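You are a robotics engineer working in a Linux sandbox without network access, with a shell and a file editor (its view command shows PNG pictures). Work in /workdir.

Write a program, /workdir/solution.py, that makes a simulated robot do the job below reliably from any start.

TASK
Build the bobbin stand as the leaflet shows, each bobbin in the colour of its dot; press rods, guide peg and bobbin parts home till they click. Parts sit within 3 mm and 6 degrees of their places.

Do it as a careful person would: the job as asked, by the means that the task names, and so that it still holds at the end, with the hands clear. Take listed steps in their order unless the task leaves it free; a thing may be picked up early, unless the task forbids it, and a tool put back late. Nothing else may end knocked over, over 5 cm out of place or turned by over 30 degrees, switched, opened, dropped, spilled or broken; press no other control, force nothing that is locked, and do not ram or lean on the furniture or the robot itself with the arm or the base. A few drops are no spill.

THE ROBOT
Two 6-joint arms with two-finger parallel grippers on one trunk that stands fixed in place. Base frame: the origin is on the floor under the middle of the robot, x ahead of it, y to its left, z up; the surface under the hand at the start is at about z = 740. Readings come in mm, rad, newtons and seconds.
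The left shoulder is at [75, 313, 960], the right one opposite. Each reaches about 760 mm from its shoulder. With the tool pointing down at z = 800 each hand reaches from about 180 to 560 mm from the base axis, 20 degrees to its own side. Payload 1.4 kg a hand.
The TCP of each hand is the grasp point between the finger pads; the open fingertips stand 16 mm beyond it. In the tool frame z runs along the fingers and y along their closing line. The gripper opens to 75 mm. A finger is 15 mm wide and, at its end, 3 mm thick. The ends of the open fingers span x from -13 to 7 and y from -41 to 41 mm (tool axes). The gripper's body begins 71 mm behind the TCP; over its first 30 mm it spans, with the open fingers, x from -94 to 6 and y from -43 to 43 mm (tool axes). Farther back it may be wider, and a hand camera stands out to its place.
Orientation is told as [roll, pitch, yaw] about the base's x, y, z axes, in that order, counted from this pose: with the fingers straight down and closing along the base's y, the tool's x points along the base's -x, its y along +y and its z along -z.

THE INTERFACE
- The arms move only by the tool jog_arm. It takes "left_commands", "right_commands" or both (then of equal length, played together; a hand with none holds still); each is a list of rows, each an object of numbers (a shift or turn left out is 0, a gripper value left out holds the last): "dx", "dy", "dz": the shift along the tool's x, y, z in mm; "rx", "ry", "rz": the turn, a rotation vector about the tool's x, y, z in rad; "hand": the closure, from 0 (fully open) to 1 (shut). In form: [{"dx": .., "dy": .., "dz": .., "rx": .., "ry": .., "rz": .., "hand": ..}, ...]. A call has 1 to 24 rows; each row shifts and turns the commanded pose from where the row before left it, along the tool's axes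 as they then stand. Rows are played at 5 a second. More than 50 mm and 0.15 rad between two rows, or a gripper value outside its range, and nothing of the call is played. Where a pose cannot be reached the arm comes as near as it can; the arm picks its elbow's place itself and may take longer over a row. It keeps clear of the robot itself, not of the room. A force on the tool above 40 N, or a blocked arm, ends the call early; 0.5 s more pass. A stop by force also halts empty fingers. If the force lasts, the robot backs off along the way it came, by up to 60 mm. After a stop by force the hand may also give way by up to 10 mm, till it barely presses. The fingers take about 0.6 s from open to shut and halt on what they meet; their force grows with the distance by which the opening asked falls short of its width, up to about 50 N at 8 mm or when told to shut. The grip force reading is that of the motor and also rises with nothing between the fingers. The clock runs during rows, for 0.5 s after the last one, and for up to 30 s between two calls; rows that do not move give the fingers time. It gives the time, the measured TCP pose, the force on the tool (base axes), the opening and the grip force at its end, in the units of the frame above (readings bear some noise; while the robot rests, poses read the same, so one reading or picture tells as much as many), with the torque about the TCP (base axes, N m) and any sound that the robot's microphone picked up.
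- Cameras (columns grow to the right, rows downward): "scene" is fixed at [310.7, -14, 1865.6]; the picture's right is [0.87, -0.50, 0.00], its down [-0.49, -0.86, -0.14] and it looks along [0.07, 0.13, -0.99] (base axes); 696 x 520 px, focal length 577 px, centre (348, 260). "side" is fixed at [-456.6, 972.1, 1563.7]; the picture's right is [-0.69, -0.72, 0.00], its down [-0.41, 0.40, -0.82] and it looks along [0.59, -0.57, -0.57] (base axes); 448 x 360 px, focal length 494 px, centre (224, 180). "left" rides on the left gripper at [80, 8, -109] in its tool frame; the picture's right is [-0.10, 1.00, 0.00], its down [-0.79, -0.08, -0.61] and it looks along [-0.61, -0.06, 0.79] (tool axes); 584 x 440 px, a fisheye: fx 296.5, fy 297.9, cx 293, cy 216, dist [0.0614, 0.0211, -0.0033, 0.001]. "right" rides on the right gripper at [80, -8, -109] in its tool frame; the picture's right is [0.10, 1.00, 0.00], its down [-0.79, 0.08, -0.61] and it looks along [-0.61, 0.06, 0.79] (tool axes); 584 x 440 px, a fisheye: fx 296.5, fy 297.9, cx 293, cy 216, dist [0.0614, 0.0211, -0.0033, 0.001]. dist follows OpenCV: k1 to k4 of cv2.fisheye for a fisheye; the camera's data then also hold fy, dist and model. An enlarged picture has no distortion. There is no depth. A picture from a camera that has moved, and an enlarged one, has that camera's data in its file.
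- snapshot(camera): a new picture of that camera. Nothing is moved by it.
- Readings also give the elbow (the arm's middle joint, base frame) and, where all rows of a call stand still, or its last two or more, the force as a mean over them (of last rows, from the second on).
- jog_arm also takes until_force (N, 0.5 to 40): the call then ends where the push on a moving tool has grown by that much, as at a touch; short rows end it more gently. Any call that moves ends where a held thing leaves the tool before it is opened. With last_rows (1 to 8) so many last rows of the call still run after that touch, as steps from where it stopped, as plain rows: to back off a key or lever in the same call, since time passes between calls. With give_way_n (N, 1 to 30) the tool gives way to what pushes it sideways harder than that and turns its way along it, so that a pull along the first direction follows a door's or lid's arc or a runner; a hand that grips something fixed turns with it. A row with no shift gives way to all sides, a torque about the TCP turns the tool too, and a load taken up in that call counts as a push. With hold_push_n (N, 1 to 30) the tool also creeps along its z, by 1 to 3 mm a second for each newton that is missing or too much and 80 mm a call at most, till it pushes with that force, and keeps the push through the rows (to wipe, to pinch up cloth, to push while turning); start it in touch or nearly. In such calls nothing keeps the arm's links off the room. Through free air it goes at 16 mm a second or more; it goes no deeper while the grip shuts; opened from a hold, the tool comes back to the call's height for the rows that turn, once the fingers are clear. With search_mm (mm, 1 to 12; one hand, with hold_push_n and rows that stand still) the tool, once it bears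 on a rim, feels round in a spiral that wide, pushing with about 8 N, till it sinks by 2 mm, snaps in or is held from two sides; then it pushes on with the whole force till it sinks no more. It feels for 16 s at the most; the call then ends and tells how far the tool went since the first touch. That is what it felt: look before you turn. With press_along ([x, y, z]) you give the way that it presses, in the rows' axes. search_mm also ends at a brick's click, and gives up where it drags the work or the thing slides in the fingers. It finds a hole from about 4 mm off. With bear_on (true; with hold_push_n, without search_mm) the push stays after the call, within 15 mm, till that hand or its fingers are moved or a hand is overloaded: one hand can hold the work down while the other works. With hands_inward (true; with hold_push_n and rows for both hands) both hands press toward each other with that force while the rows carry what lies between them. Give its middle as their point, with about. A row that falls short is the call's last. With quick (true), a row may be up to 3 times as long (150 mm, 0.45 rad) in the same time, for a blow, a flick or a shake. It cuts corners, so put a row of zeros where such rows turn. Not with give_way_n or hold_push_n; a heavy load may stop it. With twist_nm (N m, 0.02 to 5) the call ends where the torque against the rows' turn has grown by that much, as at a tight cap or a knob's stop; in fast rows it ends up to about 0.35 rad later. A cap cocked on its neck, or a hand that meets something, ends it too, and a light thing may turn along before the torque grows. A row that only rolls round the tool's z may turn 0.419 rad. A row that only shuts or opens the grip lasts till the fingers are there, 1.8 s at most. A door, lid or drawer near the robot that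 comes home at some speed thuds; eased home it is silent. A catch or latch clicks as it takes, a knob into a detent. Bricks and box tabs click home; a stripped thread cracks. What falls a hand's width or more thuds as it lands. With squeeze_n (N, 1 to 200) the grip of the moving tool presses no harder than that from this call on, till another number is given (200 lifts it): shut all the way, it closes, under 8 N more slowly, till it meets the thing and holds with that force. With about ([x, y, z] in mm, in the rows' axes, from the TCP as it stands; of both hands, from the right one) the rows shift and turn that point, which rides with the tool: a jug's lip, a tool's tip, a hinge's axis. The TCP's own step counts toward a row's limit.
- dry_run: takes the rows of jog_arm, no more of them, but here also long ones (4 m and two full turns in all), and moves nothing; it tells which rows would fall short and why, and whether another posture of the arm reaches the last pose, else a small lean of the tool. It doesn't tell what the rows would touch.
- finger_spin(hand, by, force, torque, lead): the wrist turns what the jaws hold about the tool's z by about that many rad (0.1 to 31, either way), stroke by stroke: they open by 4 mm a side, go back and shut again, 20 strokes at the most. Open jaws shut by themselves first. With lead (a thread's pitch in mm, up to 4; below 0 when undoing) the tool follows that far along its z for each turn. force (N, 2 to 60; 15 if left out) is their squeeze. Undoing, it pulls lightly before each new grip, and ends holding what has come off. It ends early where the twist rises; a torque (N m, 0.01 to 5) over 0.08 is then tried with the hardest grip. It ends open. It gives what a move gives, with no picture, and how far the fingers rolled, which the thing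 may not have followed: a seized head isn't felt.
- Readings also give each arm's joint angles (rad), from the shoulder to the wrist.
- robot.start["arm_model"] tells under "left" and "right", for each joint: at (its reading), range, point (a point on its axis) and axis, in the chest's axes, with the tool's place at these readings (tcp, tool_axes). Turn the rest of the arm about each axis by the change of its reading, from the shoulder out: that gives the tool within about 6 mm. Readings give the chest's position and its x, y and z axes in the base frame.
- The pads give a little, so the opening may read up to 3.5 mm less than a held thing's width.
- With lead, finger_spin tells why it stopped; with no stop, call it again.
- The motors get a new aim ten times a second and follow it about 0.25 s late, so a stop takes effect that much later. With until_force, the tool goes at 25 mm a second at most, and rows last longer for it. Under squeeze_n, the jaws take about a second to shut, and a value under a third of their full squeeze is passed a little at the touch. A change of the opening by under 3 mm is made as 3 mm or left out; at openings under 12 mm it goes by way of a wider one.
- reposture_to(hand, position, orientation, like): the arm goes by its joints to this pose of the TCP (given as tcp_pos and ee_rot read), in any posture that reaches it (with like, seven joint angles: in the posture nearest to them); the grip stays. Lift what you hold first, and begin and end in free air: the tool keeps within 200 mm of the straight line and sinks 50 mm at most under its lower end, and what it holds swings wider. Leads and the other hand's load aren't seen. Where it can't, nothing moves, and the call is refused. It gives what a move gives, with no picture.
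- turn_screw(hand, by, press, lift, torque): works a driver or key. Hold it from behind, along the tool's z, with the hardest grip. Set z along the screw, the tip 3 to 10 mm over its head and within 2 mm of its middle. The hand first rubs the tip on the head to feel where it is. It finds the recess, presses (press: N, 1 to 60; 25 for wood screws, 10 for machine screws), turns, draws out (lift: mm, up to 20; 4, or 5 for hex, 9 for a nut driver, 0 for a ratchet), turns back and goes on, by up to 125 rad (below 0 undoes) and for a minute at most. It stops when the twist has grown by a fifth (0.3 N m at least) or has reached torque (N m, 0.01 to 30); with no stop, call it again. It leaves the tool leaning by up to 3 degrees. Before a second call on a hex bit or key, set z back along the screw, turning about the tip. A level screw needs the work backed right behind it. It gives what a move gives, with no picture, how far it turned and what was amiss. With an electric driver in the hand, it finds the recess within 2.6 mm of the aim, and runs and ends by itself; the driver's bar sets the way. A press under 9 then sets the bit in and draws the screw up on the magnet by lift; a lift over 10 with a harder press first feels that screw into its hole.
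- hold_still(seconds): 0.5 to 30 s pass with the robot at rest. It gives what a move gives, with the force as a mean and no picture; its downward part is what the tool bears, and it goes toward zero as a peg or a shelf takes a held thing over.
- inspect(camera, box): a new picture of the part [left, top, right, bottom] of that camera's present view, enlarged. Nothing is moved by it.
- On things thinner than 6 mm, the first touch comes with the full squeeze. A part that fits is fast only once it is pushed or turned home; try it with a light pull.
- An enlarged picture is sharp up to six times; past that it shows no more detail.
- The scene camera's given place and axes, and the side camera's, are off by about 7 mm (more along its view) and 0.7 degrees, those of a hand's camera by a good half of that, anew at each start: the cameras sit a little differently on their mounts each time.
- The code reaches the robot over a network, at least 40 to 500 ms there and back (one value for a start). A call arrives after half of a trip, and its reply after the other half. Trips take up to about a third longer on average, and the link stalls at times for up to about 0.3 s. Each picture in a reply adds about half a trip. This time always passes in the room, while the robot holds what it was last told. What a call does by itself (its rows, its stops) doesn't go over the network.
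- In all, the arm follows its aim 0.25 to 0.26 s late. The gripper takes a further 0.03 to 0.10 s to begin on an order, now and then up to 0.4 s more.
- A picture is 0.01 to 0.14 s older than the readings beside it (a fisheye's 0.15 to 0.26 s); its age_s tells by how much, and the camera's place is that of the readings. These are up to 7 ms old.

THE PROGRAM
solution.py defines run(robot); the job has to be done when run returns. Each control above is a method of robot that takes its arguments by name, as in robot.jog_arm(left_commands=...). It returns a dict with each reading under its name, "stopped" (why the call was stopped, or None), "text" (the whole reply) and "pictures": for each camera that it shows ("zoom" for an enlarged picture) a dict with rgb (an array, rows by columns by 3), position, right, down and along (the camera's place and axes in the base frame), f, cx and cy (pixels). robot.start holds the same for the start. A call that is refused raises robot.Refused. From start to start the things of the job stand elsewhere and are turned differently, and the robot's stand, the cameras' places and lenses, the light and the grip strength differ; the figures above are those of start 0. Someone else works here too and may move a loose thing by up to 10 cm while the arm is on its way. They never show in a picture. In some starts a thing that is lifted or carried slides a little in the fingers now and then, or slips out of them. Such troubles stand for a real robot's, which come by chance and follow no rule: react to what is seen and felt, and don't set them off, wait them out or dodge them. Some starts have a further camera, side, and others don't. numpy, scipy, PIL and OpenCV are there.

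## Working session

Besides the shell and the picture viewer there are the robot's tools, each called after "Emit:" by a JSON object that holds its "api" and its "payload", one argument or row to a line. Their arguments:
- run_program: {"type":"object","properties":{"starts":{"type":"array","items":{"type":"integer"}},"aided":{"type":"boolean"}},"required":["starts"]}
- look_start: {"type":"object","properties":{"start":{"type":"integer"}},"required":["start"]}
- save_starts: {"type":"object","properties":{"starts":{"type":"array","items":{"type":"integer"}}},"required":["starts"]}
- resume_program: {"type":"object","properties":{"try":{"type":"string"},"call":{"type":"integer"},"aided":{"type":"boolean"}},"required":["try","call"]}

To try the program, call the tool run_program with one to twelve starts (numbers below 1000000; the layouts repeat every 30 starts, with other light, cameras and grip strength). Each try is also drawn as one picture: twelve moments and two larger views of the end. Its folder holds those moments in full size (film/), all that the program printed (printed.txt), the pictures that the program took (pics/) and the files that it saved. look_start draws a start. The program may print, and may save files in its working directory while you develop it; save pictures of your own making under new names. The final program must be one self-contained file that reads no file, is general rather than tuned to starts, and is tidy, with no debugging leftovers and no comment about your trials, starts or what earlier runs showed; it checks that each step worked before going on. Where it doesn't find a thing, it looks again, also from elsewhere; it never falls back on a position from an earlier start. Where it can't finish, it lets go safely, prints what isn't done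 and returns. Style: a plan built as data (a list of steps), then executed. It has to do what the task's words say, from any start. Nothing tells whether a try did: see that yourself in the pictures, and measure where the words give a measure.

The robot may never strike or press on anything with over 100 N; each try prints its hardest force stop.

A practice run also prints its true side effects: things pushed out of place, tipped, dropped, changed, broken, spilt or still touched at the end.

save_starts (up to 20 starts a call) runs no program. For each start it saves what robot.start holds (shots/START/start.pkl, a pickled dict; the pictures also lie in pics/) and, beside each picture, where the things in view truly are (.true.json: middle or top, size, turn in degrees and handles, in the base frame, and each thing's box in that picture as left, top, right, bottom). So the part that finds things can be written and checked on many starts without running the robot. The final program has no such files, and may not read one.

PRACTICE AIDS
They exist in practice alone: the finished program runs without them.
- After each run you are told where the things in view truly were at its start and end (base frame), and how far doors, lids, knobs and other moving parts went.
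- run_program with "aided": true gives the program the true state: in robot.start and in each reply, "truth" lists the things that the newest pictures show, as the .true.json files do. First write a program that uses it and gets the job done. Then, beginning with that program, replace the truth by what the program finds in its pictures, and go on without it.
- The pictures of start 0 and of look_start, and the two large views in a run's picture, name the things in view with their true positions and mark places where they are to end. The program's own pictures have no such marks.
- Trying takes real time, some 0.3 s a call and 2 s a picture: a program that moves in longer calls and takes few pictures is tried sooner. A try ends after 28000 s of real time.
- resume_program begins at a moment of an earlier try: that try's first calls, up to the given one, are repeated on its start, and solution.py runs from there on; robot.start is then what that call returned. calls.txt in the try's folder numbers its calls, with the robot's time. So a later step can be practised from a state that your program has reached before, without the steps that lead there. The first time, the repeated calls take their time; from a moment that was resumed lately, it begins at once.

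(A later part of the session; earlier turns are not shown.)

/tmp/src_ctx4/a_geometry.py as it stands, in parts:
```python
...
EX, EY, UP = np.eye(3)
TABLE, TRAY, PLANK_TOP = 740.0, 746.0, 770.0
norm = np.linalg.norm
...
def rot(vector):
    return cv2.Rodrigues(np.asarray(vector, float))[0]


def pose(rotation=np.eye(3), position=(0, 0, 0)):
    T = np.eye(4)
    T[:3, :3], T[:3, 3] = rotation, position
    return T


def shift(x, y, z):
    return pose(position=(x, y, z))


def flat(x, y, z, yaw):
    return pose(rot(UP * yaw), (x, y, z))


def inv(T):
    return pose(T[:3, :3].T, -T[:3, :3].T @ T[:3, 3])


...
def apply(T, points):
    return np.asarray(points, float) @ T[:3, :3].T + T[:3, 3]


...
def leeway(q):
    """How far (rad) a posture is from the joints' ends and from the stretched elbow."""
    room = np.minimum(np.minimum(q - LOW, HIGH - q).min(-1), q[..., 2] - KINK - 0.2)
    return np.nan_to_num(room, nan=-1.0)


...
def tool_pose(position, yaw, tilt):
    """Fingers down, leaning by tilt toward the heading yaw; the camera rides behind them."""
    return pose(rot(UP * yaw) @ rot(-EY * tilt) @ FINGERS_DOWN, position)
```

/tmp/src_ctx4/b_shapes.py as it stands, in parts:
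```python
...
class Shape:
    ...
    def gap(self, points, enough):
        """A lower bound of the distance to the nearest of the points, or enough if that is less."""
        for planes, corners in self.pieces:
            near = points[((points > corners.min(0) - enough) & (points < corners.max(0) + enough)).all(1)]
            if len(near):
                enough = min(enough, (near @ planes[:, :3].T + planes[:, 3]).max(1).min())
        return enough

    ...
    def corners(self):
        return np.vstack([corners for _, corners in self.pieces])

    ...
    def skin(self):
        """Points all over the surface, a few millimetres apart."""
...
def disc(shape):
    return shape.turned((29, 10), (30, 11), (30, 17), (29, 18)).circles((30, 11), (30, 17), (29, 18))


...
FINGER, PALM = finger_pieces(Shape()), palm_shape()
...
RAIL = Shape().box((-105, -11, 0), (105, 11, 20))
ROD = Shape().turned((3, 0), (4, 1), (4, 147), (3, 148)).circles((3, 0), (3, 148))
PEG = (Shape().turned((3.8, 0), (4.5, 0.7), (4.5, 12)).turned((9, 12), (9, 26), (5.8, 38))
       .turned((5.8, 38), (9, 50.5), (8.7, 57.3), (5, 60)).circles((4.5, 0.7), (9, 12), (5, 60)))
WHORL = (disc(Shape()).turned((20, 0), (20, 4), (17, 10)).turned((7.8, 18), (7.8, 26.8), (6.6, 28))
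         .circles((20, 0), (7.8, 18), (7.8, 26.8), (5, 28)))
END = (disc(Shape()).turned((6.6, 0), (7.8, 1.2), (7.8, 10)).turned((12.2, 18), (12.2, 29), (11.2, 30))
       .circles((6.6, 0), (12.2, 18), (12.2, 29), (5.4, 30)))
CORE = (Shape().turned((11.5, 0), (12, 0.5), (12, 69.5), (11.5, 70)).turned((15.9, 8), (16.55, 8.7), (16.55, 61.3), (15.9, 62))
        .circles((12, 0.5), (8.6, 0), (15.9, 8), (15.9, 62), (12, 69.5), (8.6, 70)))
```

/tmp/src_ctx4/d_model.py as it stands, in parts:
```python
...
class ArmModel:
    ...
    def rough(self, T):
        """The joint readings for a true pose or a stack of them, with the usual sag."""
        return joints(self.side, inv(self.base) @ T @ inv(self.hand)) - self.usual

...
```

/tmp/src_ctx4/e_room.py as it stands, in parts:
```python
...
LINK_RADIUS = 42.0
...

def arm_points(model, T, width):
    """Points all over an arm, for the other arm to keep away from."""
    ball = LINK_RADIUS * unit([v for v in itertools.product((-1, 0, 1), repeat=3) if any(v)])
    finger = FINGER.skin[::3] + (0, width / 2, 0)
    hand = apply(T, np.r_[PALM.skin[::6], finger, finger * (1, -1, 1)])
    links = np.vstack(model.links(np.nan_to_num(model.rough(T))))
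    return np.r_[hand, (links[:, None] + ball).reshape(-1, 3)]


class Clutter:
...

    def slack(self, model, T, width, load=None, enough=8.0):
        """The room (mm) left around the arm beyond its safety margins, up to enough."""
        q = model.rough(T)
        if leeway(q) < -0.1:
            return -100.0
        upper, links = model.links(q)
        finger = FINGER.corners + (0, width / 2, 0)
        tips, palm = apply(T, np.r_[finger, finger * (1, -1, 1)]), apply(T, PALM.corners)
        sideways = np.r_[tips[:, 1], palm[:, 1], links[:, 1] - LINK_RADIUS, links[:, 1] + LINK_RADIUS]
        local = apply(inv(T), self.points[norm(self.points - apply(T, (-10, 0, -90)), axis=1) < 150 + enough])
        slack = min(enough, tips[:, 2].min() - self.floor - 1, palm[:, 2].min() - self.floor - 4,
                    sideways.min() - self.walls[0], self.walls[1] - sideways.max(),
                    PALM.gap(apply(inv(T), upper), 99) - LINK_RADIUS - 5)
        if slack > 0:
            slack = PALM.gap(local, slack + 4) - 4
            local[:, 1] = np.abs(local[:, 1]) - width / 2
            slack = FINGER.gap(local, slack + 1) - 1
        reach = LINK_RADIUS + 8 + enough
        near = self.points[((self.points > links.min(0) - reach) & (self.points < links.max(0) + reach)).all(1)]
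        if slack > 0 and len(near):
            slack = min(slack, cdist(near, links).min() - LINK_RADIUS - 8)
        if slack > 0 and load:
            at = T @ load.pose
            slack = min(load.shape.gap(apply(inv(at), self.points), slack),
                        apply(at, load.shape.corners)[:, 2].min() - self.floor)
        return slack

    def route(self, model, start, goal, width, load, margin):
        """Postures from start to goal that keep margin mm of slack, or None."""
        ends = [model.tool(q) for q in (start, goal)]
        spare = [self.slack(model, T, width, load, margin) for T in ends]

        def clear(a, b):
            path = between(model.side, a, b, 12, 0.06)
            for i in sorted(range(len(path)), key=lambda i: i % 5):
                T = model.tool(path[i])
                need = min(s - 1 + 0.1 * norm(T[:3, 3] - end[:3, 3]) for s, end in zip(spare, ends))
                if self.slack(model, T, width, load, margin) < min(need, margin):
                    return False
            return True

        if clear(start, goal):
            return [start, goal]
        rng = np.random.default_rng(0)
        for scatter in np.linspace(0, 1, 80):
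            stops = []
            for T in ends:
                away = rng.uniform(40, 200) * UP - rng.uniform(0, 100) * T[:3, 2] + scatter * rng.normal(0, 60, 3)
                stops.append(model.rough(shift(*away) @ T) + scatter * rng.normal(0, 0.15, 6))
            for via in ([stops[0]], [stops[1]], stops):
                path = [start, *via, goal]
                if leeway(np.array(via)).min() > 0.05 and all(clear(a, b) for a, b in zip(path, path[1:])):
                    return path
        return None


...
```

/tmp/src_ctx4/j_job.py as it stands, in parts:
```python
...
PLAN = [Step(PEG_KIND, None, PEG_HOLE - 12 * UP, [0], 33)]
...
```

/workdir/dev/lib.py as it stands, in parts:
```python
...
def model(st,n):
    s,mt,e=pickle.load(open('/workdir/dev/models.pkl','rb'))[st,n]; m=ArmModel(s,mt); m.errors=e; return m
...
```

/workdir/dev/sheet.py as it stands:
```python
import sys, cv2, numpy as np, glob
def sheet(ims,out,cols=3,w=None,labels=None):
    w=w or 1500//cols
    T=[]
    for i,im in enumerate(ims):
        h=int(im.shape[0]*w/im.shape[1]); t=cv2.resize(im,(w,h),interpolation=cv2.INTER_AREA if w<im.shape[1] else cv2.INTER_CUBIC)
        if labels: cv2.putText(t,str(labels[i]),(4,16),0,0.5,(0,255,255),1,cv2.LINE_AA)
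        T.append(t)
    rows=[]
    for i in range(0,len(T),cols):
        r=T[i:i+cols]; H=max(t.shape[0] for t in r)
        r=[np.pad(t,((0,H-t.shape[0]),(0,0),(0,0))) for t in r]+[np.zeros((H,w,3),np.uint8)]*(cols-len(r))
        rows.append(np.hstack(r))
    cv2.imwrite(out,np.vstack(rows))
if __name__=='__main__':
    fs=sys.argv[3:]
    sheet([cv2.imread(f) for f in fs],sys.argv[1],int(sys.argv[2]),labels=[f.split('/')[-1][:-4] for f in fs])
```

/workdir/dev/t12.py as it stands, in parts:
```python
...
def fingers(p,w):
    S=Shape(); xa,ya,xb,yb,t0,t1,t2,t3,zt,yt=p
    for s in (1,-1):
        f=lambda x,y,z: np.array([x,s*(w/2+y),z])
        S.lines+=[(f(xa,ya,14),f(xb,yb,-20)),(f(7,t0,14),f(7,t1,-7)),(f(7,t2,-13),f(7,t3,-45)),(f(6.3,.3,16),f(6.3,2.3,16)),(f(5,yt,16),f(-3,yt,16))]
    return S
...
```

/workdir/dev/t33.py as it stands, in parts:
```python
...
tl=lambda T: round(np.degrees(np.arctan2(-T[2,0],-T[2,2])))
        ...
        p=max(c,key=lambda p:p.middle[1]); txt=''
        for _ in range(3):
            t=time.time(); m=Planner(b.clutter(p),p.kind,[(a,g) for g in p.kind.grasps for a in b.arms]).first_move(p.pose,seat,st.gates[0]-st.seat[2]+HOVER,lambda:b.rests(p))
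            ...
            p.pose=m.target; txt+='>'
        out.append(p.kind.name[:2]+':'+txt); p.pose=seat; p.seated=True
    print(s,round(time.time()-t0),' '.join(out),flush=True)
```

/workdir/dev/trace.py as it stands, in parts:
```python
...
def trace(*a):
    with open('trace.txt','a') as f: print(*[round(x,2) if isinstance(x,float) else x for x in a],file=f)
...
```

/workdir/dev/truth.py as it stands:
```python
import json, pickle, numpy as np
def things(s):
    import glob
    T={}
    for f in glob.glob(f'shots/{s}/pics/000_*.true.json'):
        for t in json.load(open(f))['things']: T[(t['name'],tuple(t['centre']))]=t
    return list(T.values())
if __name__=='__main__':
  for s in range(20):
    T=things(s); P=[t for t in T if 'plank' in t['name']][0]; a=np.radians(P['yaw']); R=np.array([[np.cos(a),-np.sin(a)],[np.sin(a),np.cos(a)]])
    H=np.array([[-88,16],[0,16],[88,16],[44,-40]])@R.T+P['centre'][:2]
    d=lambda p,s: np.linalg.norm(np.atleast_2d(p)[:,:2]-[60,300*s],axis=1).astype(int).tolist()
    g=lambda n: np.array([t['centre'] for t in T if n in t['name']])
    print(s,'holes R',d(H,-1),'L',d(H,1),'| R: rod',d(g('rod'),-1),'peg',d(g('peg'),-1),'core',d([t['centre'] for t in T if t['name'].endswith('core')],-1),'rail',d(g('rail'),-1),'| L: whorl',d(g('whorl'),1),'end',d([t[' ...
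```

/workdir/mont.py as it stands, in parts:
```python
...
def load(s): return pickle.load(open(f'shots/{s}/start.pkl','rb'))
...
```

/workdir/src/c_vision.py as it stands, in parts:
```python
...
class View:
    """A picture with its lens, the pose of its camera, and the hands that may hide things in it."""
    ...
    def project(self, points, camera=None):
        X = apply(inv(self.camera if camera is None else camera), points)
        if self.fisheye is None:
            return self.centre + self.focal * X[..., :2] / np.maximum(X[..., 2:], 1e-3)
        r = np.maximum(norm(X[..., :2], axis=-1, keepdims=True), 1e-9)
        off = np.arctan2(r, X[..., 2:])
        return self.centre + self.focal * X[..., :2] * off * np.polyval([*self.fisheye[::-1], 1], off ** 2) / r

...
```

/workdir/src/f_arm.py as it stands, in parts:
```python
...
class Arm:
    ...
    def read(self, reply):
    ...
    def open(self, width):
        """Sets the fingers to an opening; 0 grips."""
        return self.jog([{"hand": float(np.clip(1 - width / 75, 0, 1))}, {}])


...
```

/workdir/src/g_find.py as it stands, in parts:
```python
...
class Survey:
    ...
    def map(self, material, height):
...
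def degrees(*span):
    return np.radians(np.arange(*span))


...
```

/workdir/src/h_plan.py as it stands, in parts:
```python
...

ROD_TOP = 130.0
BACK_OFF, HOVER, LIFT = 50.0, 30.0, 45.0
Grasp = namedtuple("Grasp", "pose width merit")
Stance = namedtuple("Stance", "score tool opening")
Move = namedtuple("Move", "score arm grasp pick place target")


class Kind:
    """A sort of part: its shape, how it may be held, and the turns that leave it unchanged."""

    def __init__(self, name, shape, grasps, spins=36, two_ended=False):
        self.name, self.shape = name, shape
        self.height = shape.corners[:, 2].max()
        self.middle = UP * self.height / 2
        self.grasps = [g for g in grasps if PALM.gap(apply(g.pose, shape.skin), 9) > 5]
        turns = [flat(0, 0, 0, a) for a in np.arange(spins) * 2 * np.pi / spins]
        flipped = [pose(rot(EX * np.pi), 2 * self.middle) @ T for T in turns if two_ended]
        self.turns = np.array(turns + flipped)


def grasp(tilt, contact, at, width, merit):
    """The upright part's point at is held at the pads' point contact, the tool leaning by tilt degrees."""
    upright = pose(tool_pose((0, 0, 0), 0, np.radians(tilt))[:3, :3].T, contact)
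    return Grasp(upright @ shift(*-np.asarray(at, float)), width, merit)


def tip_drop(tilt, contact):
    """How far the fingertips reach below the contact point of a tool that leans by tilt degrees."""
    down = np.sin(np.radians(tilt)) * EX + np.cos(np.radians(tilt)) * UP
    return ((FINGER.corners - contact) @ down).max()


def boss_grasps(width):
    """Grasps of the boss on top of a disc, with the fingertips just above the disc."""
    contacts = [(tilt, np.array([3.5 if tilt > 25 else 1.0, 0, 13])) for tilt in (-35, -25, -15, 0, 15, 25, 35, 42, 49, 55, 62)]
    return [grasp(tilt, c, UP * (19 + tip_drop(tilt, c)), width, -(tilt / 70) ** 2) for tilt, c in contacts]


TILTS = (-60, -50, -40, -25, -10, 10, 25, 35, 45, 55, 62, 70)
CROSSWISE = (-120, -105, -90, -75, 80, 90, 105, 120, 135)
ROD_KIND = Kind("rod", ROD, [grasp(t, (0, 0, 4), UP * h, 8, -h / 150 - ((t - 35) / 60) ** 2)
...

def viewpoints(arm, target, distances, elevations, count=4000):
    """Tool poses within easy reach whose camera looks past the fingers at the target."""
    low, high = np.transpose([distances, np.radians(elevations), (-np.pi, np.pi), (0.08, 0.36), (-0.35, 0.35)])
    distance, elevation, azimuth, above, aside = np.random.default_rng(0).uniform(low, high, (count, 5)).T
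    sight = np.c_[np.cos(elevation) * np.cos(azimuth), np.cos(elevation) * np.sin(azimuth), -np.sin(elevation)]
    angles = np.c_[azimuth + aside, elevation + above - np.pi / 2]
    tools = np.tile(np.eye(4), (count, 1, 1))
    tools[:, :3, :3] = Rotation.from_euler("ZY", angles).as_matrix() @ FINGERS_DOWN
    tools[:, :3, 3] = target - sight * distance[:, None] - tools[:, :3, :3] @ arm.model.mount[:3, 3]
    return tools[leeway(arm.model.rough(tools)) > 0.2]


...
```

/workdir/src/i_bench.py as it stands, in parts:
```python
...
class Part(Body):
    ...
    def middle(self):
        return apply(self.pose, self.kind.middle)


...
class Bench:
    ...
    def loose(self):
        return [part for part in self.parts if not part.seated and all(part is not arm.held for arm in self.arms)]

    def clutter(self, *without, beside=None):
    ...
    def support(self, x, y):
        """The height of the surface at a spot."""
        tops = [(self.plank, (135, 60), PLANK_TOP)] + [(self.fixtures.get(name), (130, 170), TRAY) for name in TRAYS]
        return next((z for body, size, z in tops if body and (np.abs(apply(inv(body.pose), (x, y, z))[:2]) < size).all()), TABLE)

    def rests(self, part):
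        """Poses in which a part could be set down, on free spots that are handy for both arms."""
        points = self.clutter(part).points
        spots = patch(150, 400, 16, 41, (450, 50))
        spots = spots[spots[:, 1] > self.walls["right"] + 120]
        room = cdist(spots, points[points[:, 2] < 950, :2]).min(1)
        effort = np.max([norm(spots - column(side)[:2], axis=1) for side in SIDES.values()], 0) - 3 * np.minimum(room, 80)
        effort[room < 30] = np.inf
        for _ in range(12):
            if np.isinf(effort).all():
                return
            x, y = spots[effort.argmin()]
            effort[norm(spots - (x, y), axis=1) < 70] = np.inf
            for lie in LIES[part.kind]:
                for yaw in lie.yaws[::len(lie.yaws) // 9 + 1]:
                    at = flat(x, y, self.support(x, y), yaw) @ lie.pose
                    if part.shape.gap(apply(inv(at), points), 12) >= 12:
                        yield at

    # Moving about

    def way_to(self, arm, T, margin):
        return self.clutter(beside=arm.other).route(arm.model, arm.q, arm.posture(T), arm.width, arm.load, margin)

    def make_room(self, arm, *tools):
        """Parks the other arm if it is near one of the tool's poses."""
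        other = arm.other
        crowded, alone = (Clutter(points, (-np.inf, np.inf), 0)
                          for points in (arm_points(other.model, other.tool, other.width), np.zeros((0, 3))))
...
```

```bash
cd /workdir && cat > dev/t34.py <<'EOF'
exec(open('dev/lib.py').read()); exec(open('dev/trace.py').read())
from truth import things
ims=[]
for s in (1,5,13,18):
    S=pickle.load(open(f'shots/{s}/start.pkl','rb')); T=things(s)
    for t in T:
        if 'peg' in t['name'] or 'core' in t['name']: print(s,t['name'],t['centre'],t['yaw'],t['tilt'])
    for cam in ('scene','right'):
        im=S['pictures'][cam]['rgb'][...,::-1]
        if cam=='scene':
            v=View(S['pictures'][cam]); c=[t['centre'] for t in T if 'rod' in t['name'] or 'rail' in t['name']]; u=v.project(np.mean(c,0)-[40,0,0]).astype(int); im=np.pad(im,((150,150),(150,150),(0,0)))[u[1]+30:u[1]+270,u[0]:u[0]+300]
        ims.append(np.ascontiguousarray(im))
sheet(ims,'/tmp/a.jpg',4,400)
EOF
python3 dev/t34.py
```

```text
1 white guide peg [456.0, -302.0, 755.0] 153.0 90
1 orange bobbin core [277.0, -320.0, 763.0] 5.0 90
1 teal bobbin core [368.0, -266.0, 763.0] 106.0 90
1 purple bobbin core [260.0, -239.0, 762.0] 23.0 90
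5 white guide peg [644.0, -178.0, 749.0] 177.0 90
5 orange bobbin core [329.0, -124.0, 763.0] -96.0 90
5 teal bobbin core [272.0, -316.0, 781.0] 25.0 0
5 purple bobbin core [295.0, -234.0, 763.0] -59.0 90
5 bobbin core tray [427.0, -210.0, 755.0] -90.0 0
13 white guide peg [586.0, -233.0, 760.0] -128.0 102
13 orange bobbin core [309.0, -186.0, 762.0] 50.0 90
13 teal bobbin core [315.0, -142.0, 762.0] -142.0 90
13 purple bobbin core [372.0, -127.0, 763.0] -92.0 90
13 bobbin core tray [426.0, -224.0, 755.0] -85.0 0
18 white guide peg [306.0, -346.0, 755.0] 2.0 90
18 orange bobbin core [380.0, -346.0, 762.0] 168.0 90
18 teal bobbin core [183.0, -377.0, 763.0] -8.0 90
18 purple bobbin core [420.0, -439.0, 763.0] 82.0 89
18 bobbin core tray [320.0, -343.0, 755.0] -86.0 0
```

View /tmp/a.jpg

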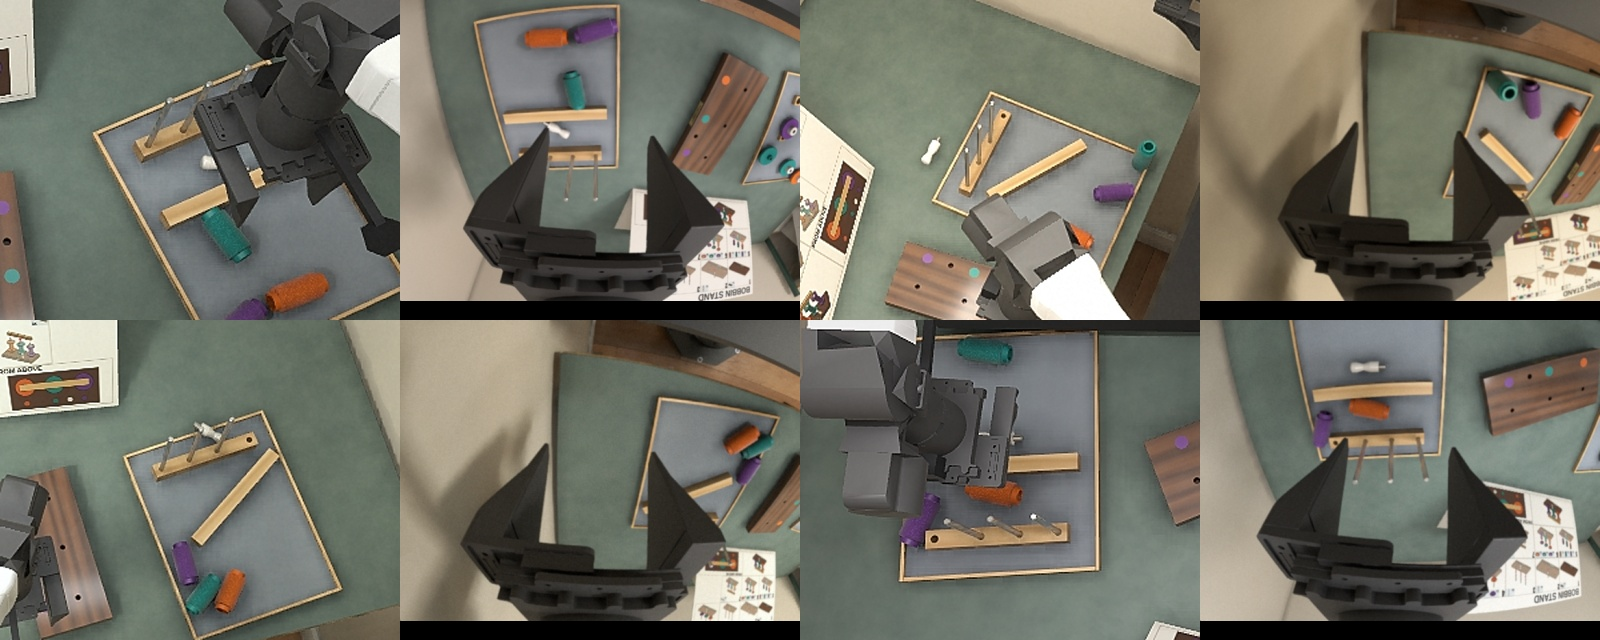

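```bash
cd /workdir
python3 - <<'EOF'
def sub(f,a,b):
    s=open(f).read(); assert s.count(a)==1,(f,a,s.count(a)); open(f,'w').write(s.replace(a,b))
f='src/e_room.py'
s=open(f).read(); a=s.index('    def slack(self'); b=s.index('    def route(self')
s=s[:a]+'''    def slack(self, model, T, width, load=None, enough=8.0, least=0.0, graze=0.0):
        """The room (mm) left around the arm beyond its safety margins, told between least and enough.

        The fingertips are taken to be graze mm farther from the floor than they are.
        """
        q = model.rough(T)
        if leeway(q) < -0.1:
            return -100.0
        upper, links = model.links(q)
        tips, palm = apply(T, fingers(FINGER.corners, width)), apply(T, PALM.corners)
        sideways = np.r_[tips[:, 1], palm[:, 1], links[:, 1] - LINK_RADIUS, links[:, 1] + LINK_RADIUS]
        local = apply(inv(T), self.points[norm(self.points - apply(T, (-10, 0, -90)), axis=1) < 150 + enough])
        slack = min(enough, tips[:, 2].min() + graze - self.floor, palm[:, 2].min() - self.floor - 4,
                    sideways.min() - self.walls[0], self.walls[1] - sideways.max(),
                    PALM.gap(apply(inv(T), upper), 99) - LINK_RADIUS - 5)
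        if slack >= least:
            slack = PALM.gap(local, slack + 4) - 4
            local[:, 1] = np.abs(local[:, 1]) - width / 2
            slack = FINGER.gap(local, slack + 1) - 1
        reach = LINK_RADIUS + 8 + enough
        near = self.points[((self.points > links.min(0) - reach) & (self.points < links.max(0) + reach)).all(1)]
        if slack >= least and len(near):
            slack = min(slack, cdist(near, links).min() - LINK_RADIUS - 8)
        if slack >= least and load:
            at = T @ load.pose
            slack = min(load.shape.gap(apply(inv(at), self.points), slack),
                        apply(at, load.shape.corners)[:, 2].min() - self.floor)
        return slack

'''+s[b:]
open(f,'w').write(s)
sub(f,"self.slack(model, T, width, load, margin) for T in ends]","self.slack(model, T, width, load, margin, -50) for T in ends]")
sub(f,'''                need = min(s - 1 + 0.1 * norm(T[:3, 3] - end[:3, 3]) for s, end in zip(spare, ends))
                if self.slack(model, T, width, load, margin) < min(need, margin):''','''                need = min(margin, *(s - 1 + 0.1 * norm(T[:3, 3] - end[:3, 3]) for s, end in zip(spare, ends)))
                if self.slack(model, T, width, load, margin, need) < need - 1e-6:''')
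sub(f,'''def arm_points(''','''def fingers(points, width):
    """Points of one finger, on both fingers at an opening."""
    return np.vstack([(points + (0, width / 2, 0)) * (1, sign, 1) for sign in (1, -1)])


def arm_points(''')
sub(f,'''    finger = FINGER.skin[::3] + (0, width / 2, 0)
    hand = apply(T, np.r_[PALM.skin[::6], finger, finger * (1, -1, 1)])
''','''    hand = apply(T, np.r_[PALM.skin[::6], fingers(FINGER.skin[::3], width)])
''')
f='src/h_plan.py'
s=open(f).read(); a=s.index('ROD_TOP = '); b=s.index('def viewpoints')
s=s[:a]+'''ROD_TOP = 130.0
BACK_OFF, HOVER = 50.0, 30.0
Grasp = namedtuple("Grasp", "pose width merit")
Stance = namedtuple("Stance", "score tool opening")
Move = namedtuple("Move", "score arm grasp pick place target")


class Kind:
    """A sort of part: its shape, how it may be held, and the turns that leave it unchanged.

    lift is how far it has to rise straight up from where it lies.
    """

    def __init__(self, name, shape, grasps, spins=36, two_ended=False, lift=16):
        self.name, self.shape, self.lift = name, shape, lift
        self.height = shape.corners[:, 2].max()
        self.middle = UP * self.height / 2
        self.grasps = [g for g in grasps if PALM.gap(apply(g.pose, shape.skin), 9) > 5]
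        turns = [flat(0, 0, 0, a) for a in np.arange(spins) * 2 * np.pi / spins]
        flipped = [pose(rot(EX * np.pi), 2 * self.middle) @ T for T in turns if two_ended]
        self.turns = np.array(turns + flipped)


def grasp(tilt, contact, at, width, merit):
    """The upright part's point at is held at the pads' point contact, the tool leaning by tilt degrees."""
    upright = pose(tool_pose((0, 0, 0), 0, np.radians(tilt))[:3, :3].T, contact)
    return Grasp(upright @ shift(*-np.asarray(at, float)), width, merit)


def end_grasps(length, contact, merit):
    """Grasps of a lying part between its two ends."""
    return [Grasp(pose(rot(EX * a), contact) @ shift(0, 0, -length / 2), length, merit) for a in (np.pi / 2, -np.pi / 2)]


def tip_drop(tilt, contact):
    """How far the fingertips reach below the contact point of a tool that leans by tilt degrees."""
    down = np.sin(np.radians(tilt)) * EX + np.cos(np.radians(tilt)) * UP
    return ((FINGER.corners - contact) @ down).max()


def boss_grasps(width):
    """Grasps of the boss on top of a disc, with the fingertips just above the disc."""
    contacts = [(tilt, np.array([3.5 if tilt > 25 else 1.0, 0, 13])) for tilt in (-35, -25, -15, 0, 15, 25, 35, 42, 49, 55, 62)]
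    return [grasp(tilt, c, UP * (19 + tip_drop(tilt, c)), width, -(tilt / 70) ** 2) for tilt, c in contacts]


TILTS = (-60, -50, -40, -25, -10, 10, 25, 35, 45, 55, 62, 70)
CROSSWISE = (-120, -105, -90, -75, 80, 90, 105, 120, 130, 140)
ROD_GRASPS = [grasp(t, (0, 0, 4), UP * h, 8, -h / 150 - ((t - 35) / 60) ** 2) for t in TILTS for h in (60, 80, 105, 130)]
ROD_GRASPS += [grasp(t, (x, 0, 13.5), UP * h, 8, -2) for h in (74, 110)
               for t, x in ((62, -3), (70, -3), (90, 1), (-75, 5), (-60, 5), (-50, 5))]
CORE_GRASPS = [grasp(t, (0, 0, 6), UP * h, 33, -((t - 20) / 90) ** 2 - h / 100) for t in TILTS for h in (35, 48)]
CORE_GRASPS += [grasp(t, (0, 0, z), UP * h, 33, -1 - (z + h) / 50) for t in (-75, 80, 90) for z in (6, 11) for h in (35, 56)]
CORE_GRASPS += end_grasps(70, (0, 0, 4), -3)[:1]
PEG_GRASPS = [grasp(t, c, UP * (h + tip_drop(t, c)), 18, merit) for t in TILTS for h, merit in ((15, 0), (43, -1))
              for c in [np.array([-4.0, 0, 8] if t > 0 else [1.0, 0, 11])]]
PEG_GRASPS += [grasp(t, (1 + 2 * (t > 110), 0, z), UP * h, 18, merit - (z - 11) / 4)
               for t in CROSSWISE for z in (11, 13.5) for h, merit in ((20, 0), (53, -1))]
PEG_GRASPS += end_grasps(60, (1, 0, 10), -1.5) + end_grasps(60, (3, 0, 12), -2)
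RAIL_GRASPS = [grasp(t, (1, 0, 8), (x, 0, 3 + tip_drop(t, (1, 0, 8))), 22, -(x / 70) ** 2 - (t / 70) ** 2)
               for t in (-35, -20, 0, 15, 30, 45, 55) for x in range(-88, 89, 22)]

PEG_KIND = Kind("guide peg", PEG, PEG_GRASPS)
ROD_KIND = Kind("rod", ROD, ROD_GRASPS, two_ended=True, lift=40)
WHORL_KIND = Kind("whorl", WHORL, boss_grasps(15.6))
CORE_KIND = Kind("core", CORE, CORE_GRASPS, two_ended=True)
END_KIND = Kind("end", END, boss_grasps(24.4), lift=22)
RAIL_KIND = Kind("rail", RAIL, RAIL_GRASPS, spins=2)


def stance(arm, clutter, kind, at, hold, rise):
    """The best way for an arm to hold a part that stands at the pose at and has to rise by rise, or None."""
    tools = at @ kind.turns @ inv(hold.pose)
    lean = np.abs(tools[:, 2, 1])
    lowest = (tools[:, 2, :3] @ fingers(FINGER.corners, hold.width).T).min(1) + tools[:, 2, 3]
    tools = tools[(lean < 0.6) & (lowest > clutter.floor)]
    lifts = np.linspace(0, rise, int(rise / 25) + 2)
    paths = np.stack([shift(0, 0, up) @ tools for up in lifts] + [tools @ shift(0, 0, -BACK_OFF * k) for k in (0.5, 1)], 1)
    postures = arm.model.rough(paths)
    room = leeway(postures).min(1)
    wring = np.nan_to_num((postures[:, 0, 4] - np.pi / 2) ** 2 + 0.3 * postures[:, 0, 5] ** 2)
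    hopes = 6 * np.minimum(room - 0.35, 0) - 0.3 * wring - 8 * tools[:, 2, 1] ** 2
    best = None
    for i in sorted(np.flatnonzero(room > 0.06), key=lambda i: -hopes[i]):
        for spare, cost in ((24, 0), (14, 0.3), (8, 0.8)):
            if best and hopes[i] - cost <= best.score:
                break
            slack, opening = 6.0, min(hold.width + spare, 75)
            for k, T in enumerate(paths[i]):
                if slack > 0:
                    slack = clutter.slack(arm.model, T, hold.width if 0 < k < len(lifts) else opening, enough=slack, graze=9)
            score = hopes[i] - cost - 1.5 * (1 - slack / 6) ** 2
            if slack > 0 and (not best or score > best.score):
                best = Stance(score, tools[i], opening)
    return best


class Planner:
    """Finds how a part gets from where it lies to its seat, by way of a resting place if need be."""

    def __init__(self, clutter, kind, holds, support):
        self.clutter, self.kind, self.holds, self.support = clutter, kind, holds, support

    def stances(self, at, rise=None, among=None):
        """The stance for each of the holds that has one with the part at a pose."""
        lowest = apply(at, self.kind.shape.corners)[:, 2].min()
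        self.clutter.floor = min(self.support(*apply(at, self.kind.middle)[:2]), TRAY, lowest)
        found = {i: stance(self.holds[i][0], self.clutter, self.kind, at, self.holds[i][1], rise or self.kind.lift)
                 for i in (range(len(self.holds)) if among is None else among)}
        return {i: s for i, s in found.items() if s}

    def move(self, picks, places, target):
        moves = [Move(self.holds[i][1].merit + picks[i].score + places[i].score, *self.holds[i], picks[i], places[i], target)
                 for i in picks.keys() & places.keys()]
        return max(moves, key=lambda m: m.score, default=None)

    def direct(self, picks, target, rise=None):
        return self.move(picks, self.stances(target, rise, picks), target)

    def by_rest(self, picks, seat, rise, rests):
        """The move to the best resting place, scored with the move from there to the seat, or None."""
        places, best = self.stances(seat, rise), None
        picks, places = (dict(sorted(found.items(), key=lambda f: -f[1].score - self.holds[f[0]][1].merit)[:30])
                         for found in (picks, places))
        if not (picks and places):
            return None
        ideal = sum(max(s.score + self.holds[i][1].merit for i, s in found.items()) for found in (picks, places))
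        for count, rest in enumerate(rests):
            if best and best.score > ideal - 0.5 - count / 10:
                break
            first = self.direct(picks, rest)
            second = first and self.direct(places, rest)
            if second and (not best or first.score + second.score > best.score):
                best = first._replace(score=first.score + second.score)
        return best

    def first_move(self, picks, seat, rise, rests):
        """The first move on the best way to the seat, or None."""
        move = self.direct(picks, seat, rise)
        if move and move.score > -4.5:
            return move
        detour = self.by_rest(picks, seat, rise, rests)
        return detour if not move or detour and detour.score - 1 > move.score else move


'''+s[b:]
open(f,'w').write(s)
f='src/i_bench.py'
sub(f,'''    def rests(self, part):
        """Poses in which a part could be set down, on free spots that are handy for both arms."""
''','''    def rests(self, part, clear_of=None):
        """Poses in which a part could be set down, on free spots that are handy for both arms."""
''')
sub(f,'''        effort[room < 30] = np.inf
''','''        effort[room < 30] = np.inf
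        if clear_of:
            effort[norm(spots - clear_of.middle[:2], axis=1) < 170] = np.inf
''')
sub(f,'''    # Moving about
''','''    def planner(self, part, *absent):
        return Planner(self.clutter(part, *absent), part.kind, list(itertools.product(self.arms, part.kind.grasps)), self.support)

    def blockers(self, part):
        """A small set of loose parts without which a part could be taken."""
        near = [p for p in self.loose() if p is not part and not p.lost and norm(p.middle - part.middle) < 220]
        near.sort(key=lambda p: -norm(p.middle[:2] - part.middle[:2]))

        def ease(absent):
            planner = self.planner(part, *absent)
            return max((s.score + planner.holds[i][1].merit for i, s in planner.stances(part.pose).items()), default=-np.inf)

        enough = ease(near) - 2.5
        for other in list(near):
            if ease([p for p in near if p is not other]) > enough:
                near.remove(other)
        return near[::-1] if np.isfinite(enough) else []

    # Moving about
''')
EOF
python3 - <<'EOF'
s=open('/workdir/dev/t33.py').read()
a=s.index("        for _ in range(3):"); b=s.index("        out.append(p.kind")
s=s[:a]+'''        rise=lambda st: st.gates[0]-st.seat[2]+HOVER
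        for _ in range(7):
            t=time.time(); P=b.planner(p); m=P.first_move(P.stances(p.pose),seat,rise(st),b.rests(p)); who=p
            if not m:
                B=b.blockers(p); txt+='['+','.join(map(str,B))+']'
                for who in B:
                    s2=next(x for x in PLAN if x.kind is who.kind and x.colour==who.colour); P=b.planner(who)
                    m=P.by_rest(P.stances(who.pose),b.plank.pose@shift(*s2.seat),rise(s2),b.rests(who,p))
                    if m: break
            if not m: txt+='NONE'; break
            txt+=f"{m.arm.name[0].upper()}{tl(m.pick.tool)}/{tl(m.place.tool)}{'e' if m.grasp.width>50 else ''}({m.score:.0f}{',%ds'%(time.time()-t) if time.time()-t>5 else ''})"
            if m.target is seat: break
            who.pose=m.target; txt+='>'
        if '>' in txt or 'NONE' in txt or m.score<-3.5 or st.kind is PEG_KIND: out.append(p.kind.name[:2]+':'+txt)
        p.pose=seat; p.seated=True
    print(s,round(time.time()-t0),' '.join(out),flush=True)
'''
open('/workdir/dev/t33.py','w').write(s)
EOF
(python3 dev/t33.py 0 1 2 3 4 5 6 7 8 9 > /tmp/o1 2>&1 & python3 dev/t33.py 10 11 12 13 14 15 16 17 18 19 > /tmp/o2 2>&1; wait); cat /tmp/o1 /tmp/o2
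```

```text
0 36 gu:R-20/70(-3)
1 43 gu:[rail]R0/0(-1,16s)>R50/-40(-1)
2 34 gu:R2/15(-1,8s)>L30/-60(-1)
3 24 gu:R-18/62(-1)
4 30 gu:R-28/62(-1) co:R50/-40(-2,6s)>R45/45(-0)
5 41 gu:R-10/-10(-5,5s)>L30/-60(-1)
6 31 gu:R50/-40(-3)
7 35 gu:R3/0(-4,8s)>R-28/62(-1)
8 47 gu:R0/0(-1,10s)>R-28/62(-1)
9 39 gu:L50/-10e(-3,9s)>L-28/62(-1)
10 31 gu:R50/-40(-0)
11 34 gu:R40/40(-1,7s)>L-28/62(-1)
12 31 gu:L29/-50(-1)
13 39 gu:[rod]NONE
14 39 gu:R15/15(-1,9s)>L40/-50(-0)
15 32 gu:R0/0(-3,6s)>R40/-50(-1) ra:R0/0(-0)>L15/15(-0)
16 45 gu:R4/15(-4,10s)>R-28/62(-1)
17 26 gu:R-20/70(-1)
18 47 gu:R30/-60(-2) co:R-10/-10(-6,12s)>R-35/55(-1)
19 31 gu:R0/0(-1,8s)>R50/-40(-1) ra:R0/0(-1)>L30/30(-1)
```

```bash
cd /workdir && python3 - <<'EOF'
def sub(f,a,b):
    s=open(f).read(); assert s.count(a)==1,(f,a,s.count(a)); open(f,'w').write(s.replace(a,b))
f='src/h_plan.py'
sub(f,'''        picks, places = (dict(sorted(found.items(), key=lambda f: -f[1].score - self.holds[f[0]][1].merit)[:30])
                         for found in (picks, places))
''','')
sub(f,'''        ideal = sum(max(s.score + self.holds[i][1].merit for i, s in found.items()) for found in (picks, places))
''','''        ideal = self.ease(picks) + self.ease(places)
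''')
sub(f,'''    def move(self, picks''','''    def ease(self, stances):
        return max((s.score + self.holds[i][1].merit for i, s in stances.items()), default=-np.inf)

    def move(self, picks''')
sub(f,'''    tools = tools[(lean < 0.6) & (lowest > clutter.floor)]
''','''    tools = tools[(lean < 0.6) & (lowest > clutter.floor)]
    if not len(tools):
        return None
''')
sub('src/i_bench.py','''max((s.score + planner.holds[i][1].merit for i, s in planner.stances(part.pose).items()), default=-np.inf)''','planner.ease(planner.stances(part.pose))')
EOF
(python3 dev/t33.py 13 1 > /tmp/o1 2>&1 & python3 dev/t33.py 18 8 5 > /tmp/o2 2>&1; wait); cat /tmp/o1 /tmp/o2
```

```text
13 49 gu:[rod]L70/-20(-4,19s)>R18/30(-4,6s)>L50/-40(-0)
1 40 gu:[rail]R0/0(-1,15s)>R50/-40(-1)
18 40 gu:R30/-60(-2) co:R-10/-10(-6,10s)>R-35/55(-1)
8 38 gu:R0/0(-1,8s)>R-28/62(-1)
5 37 gu:R-10/-10(-5,5s)>L30/-60(-1)
```

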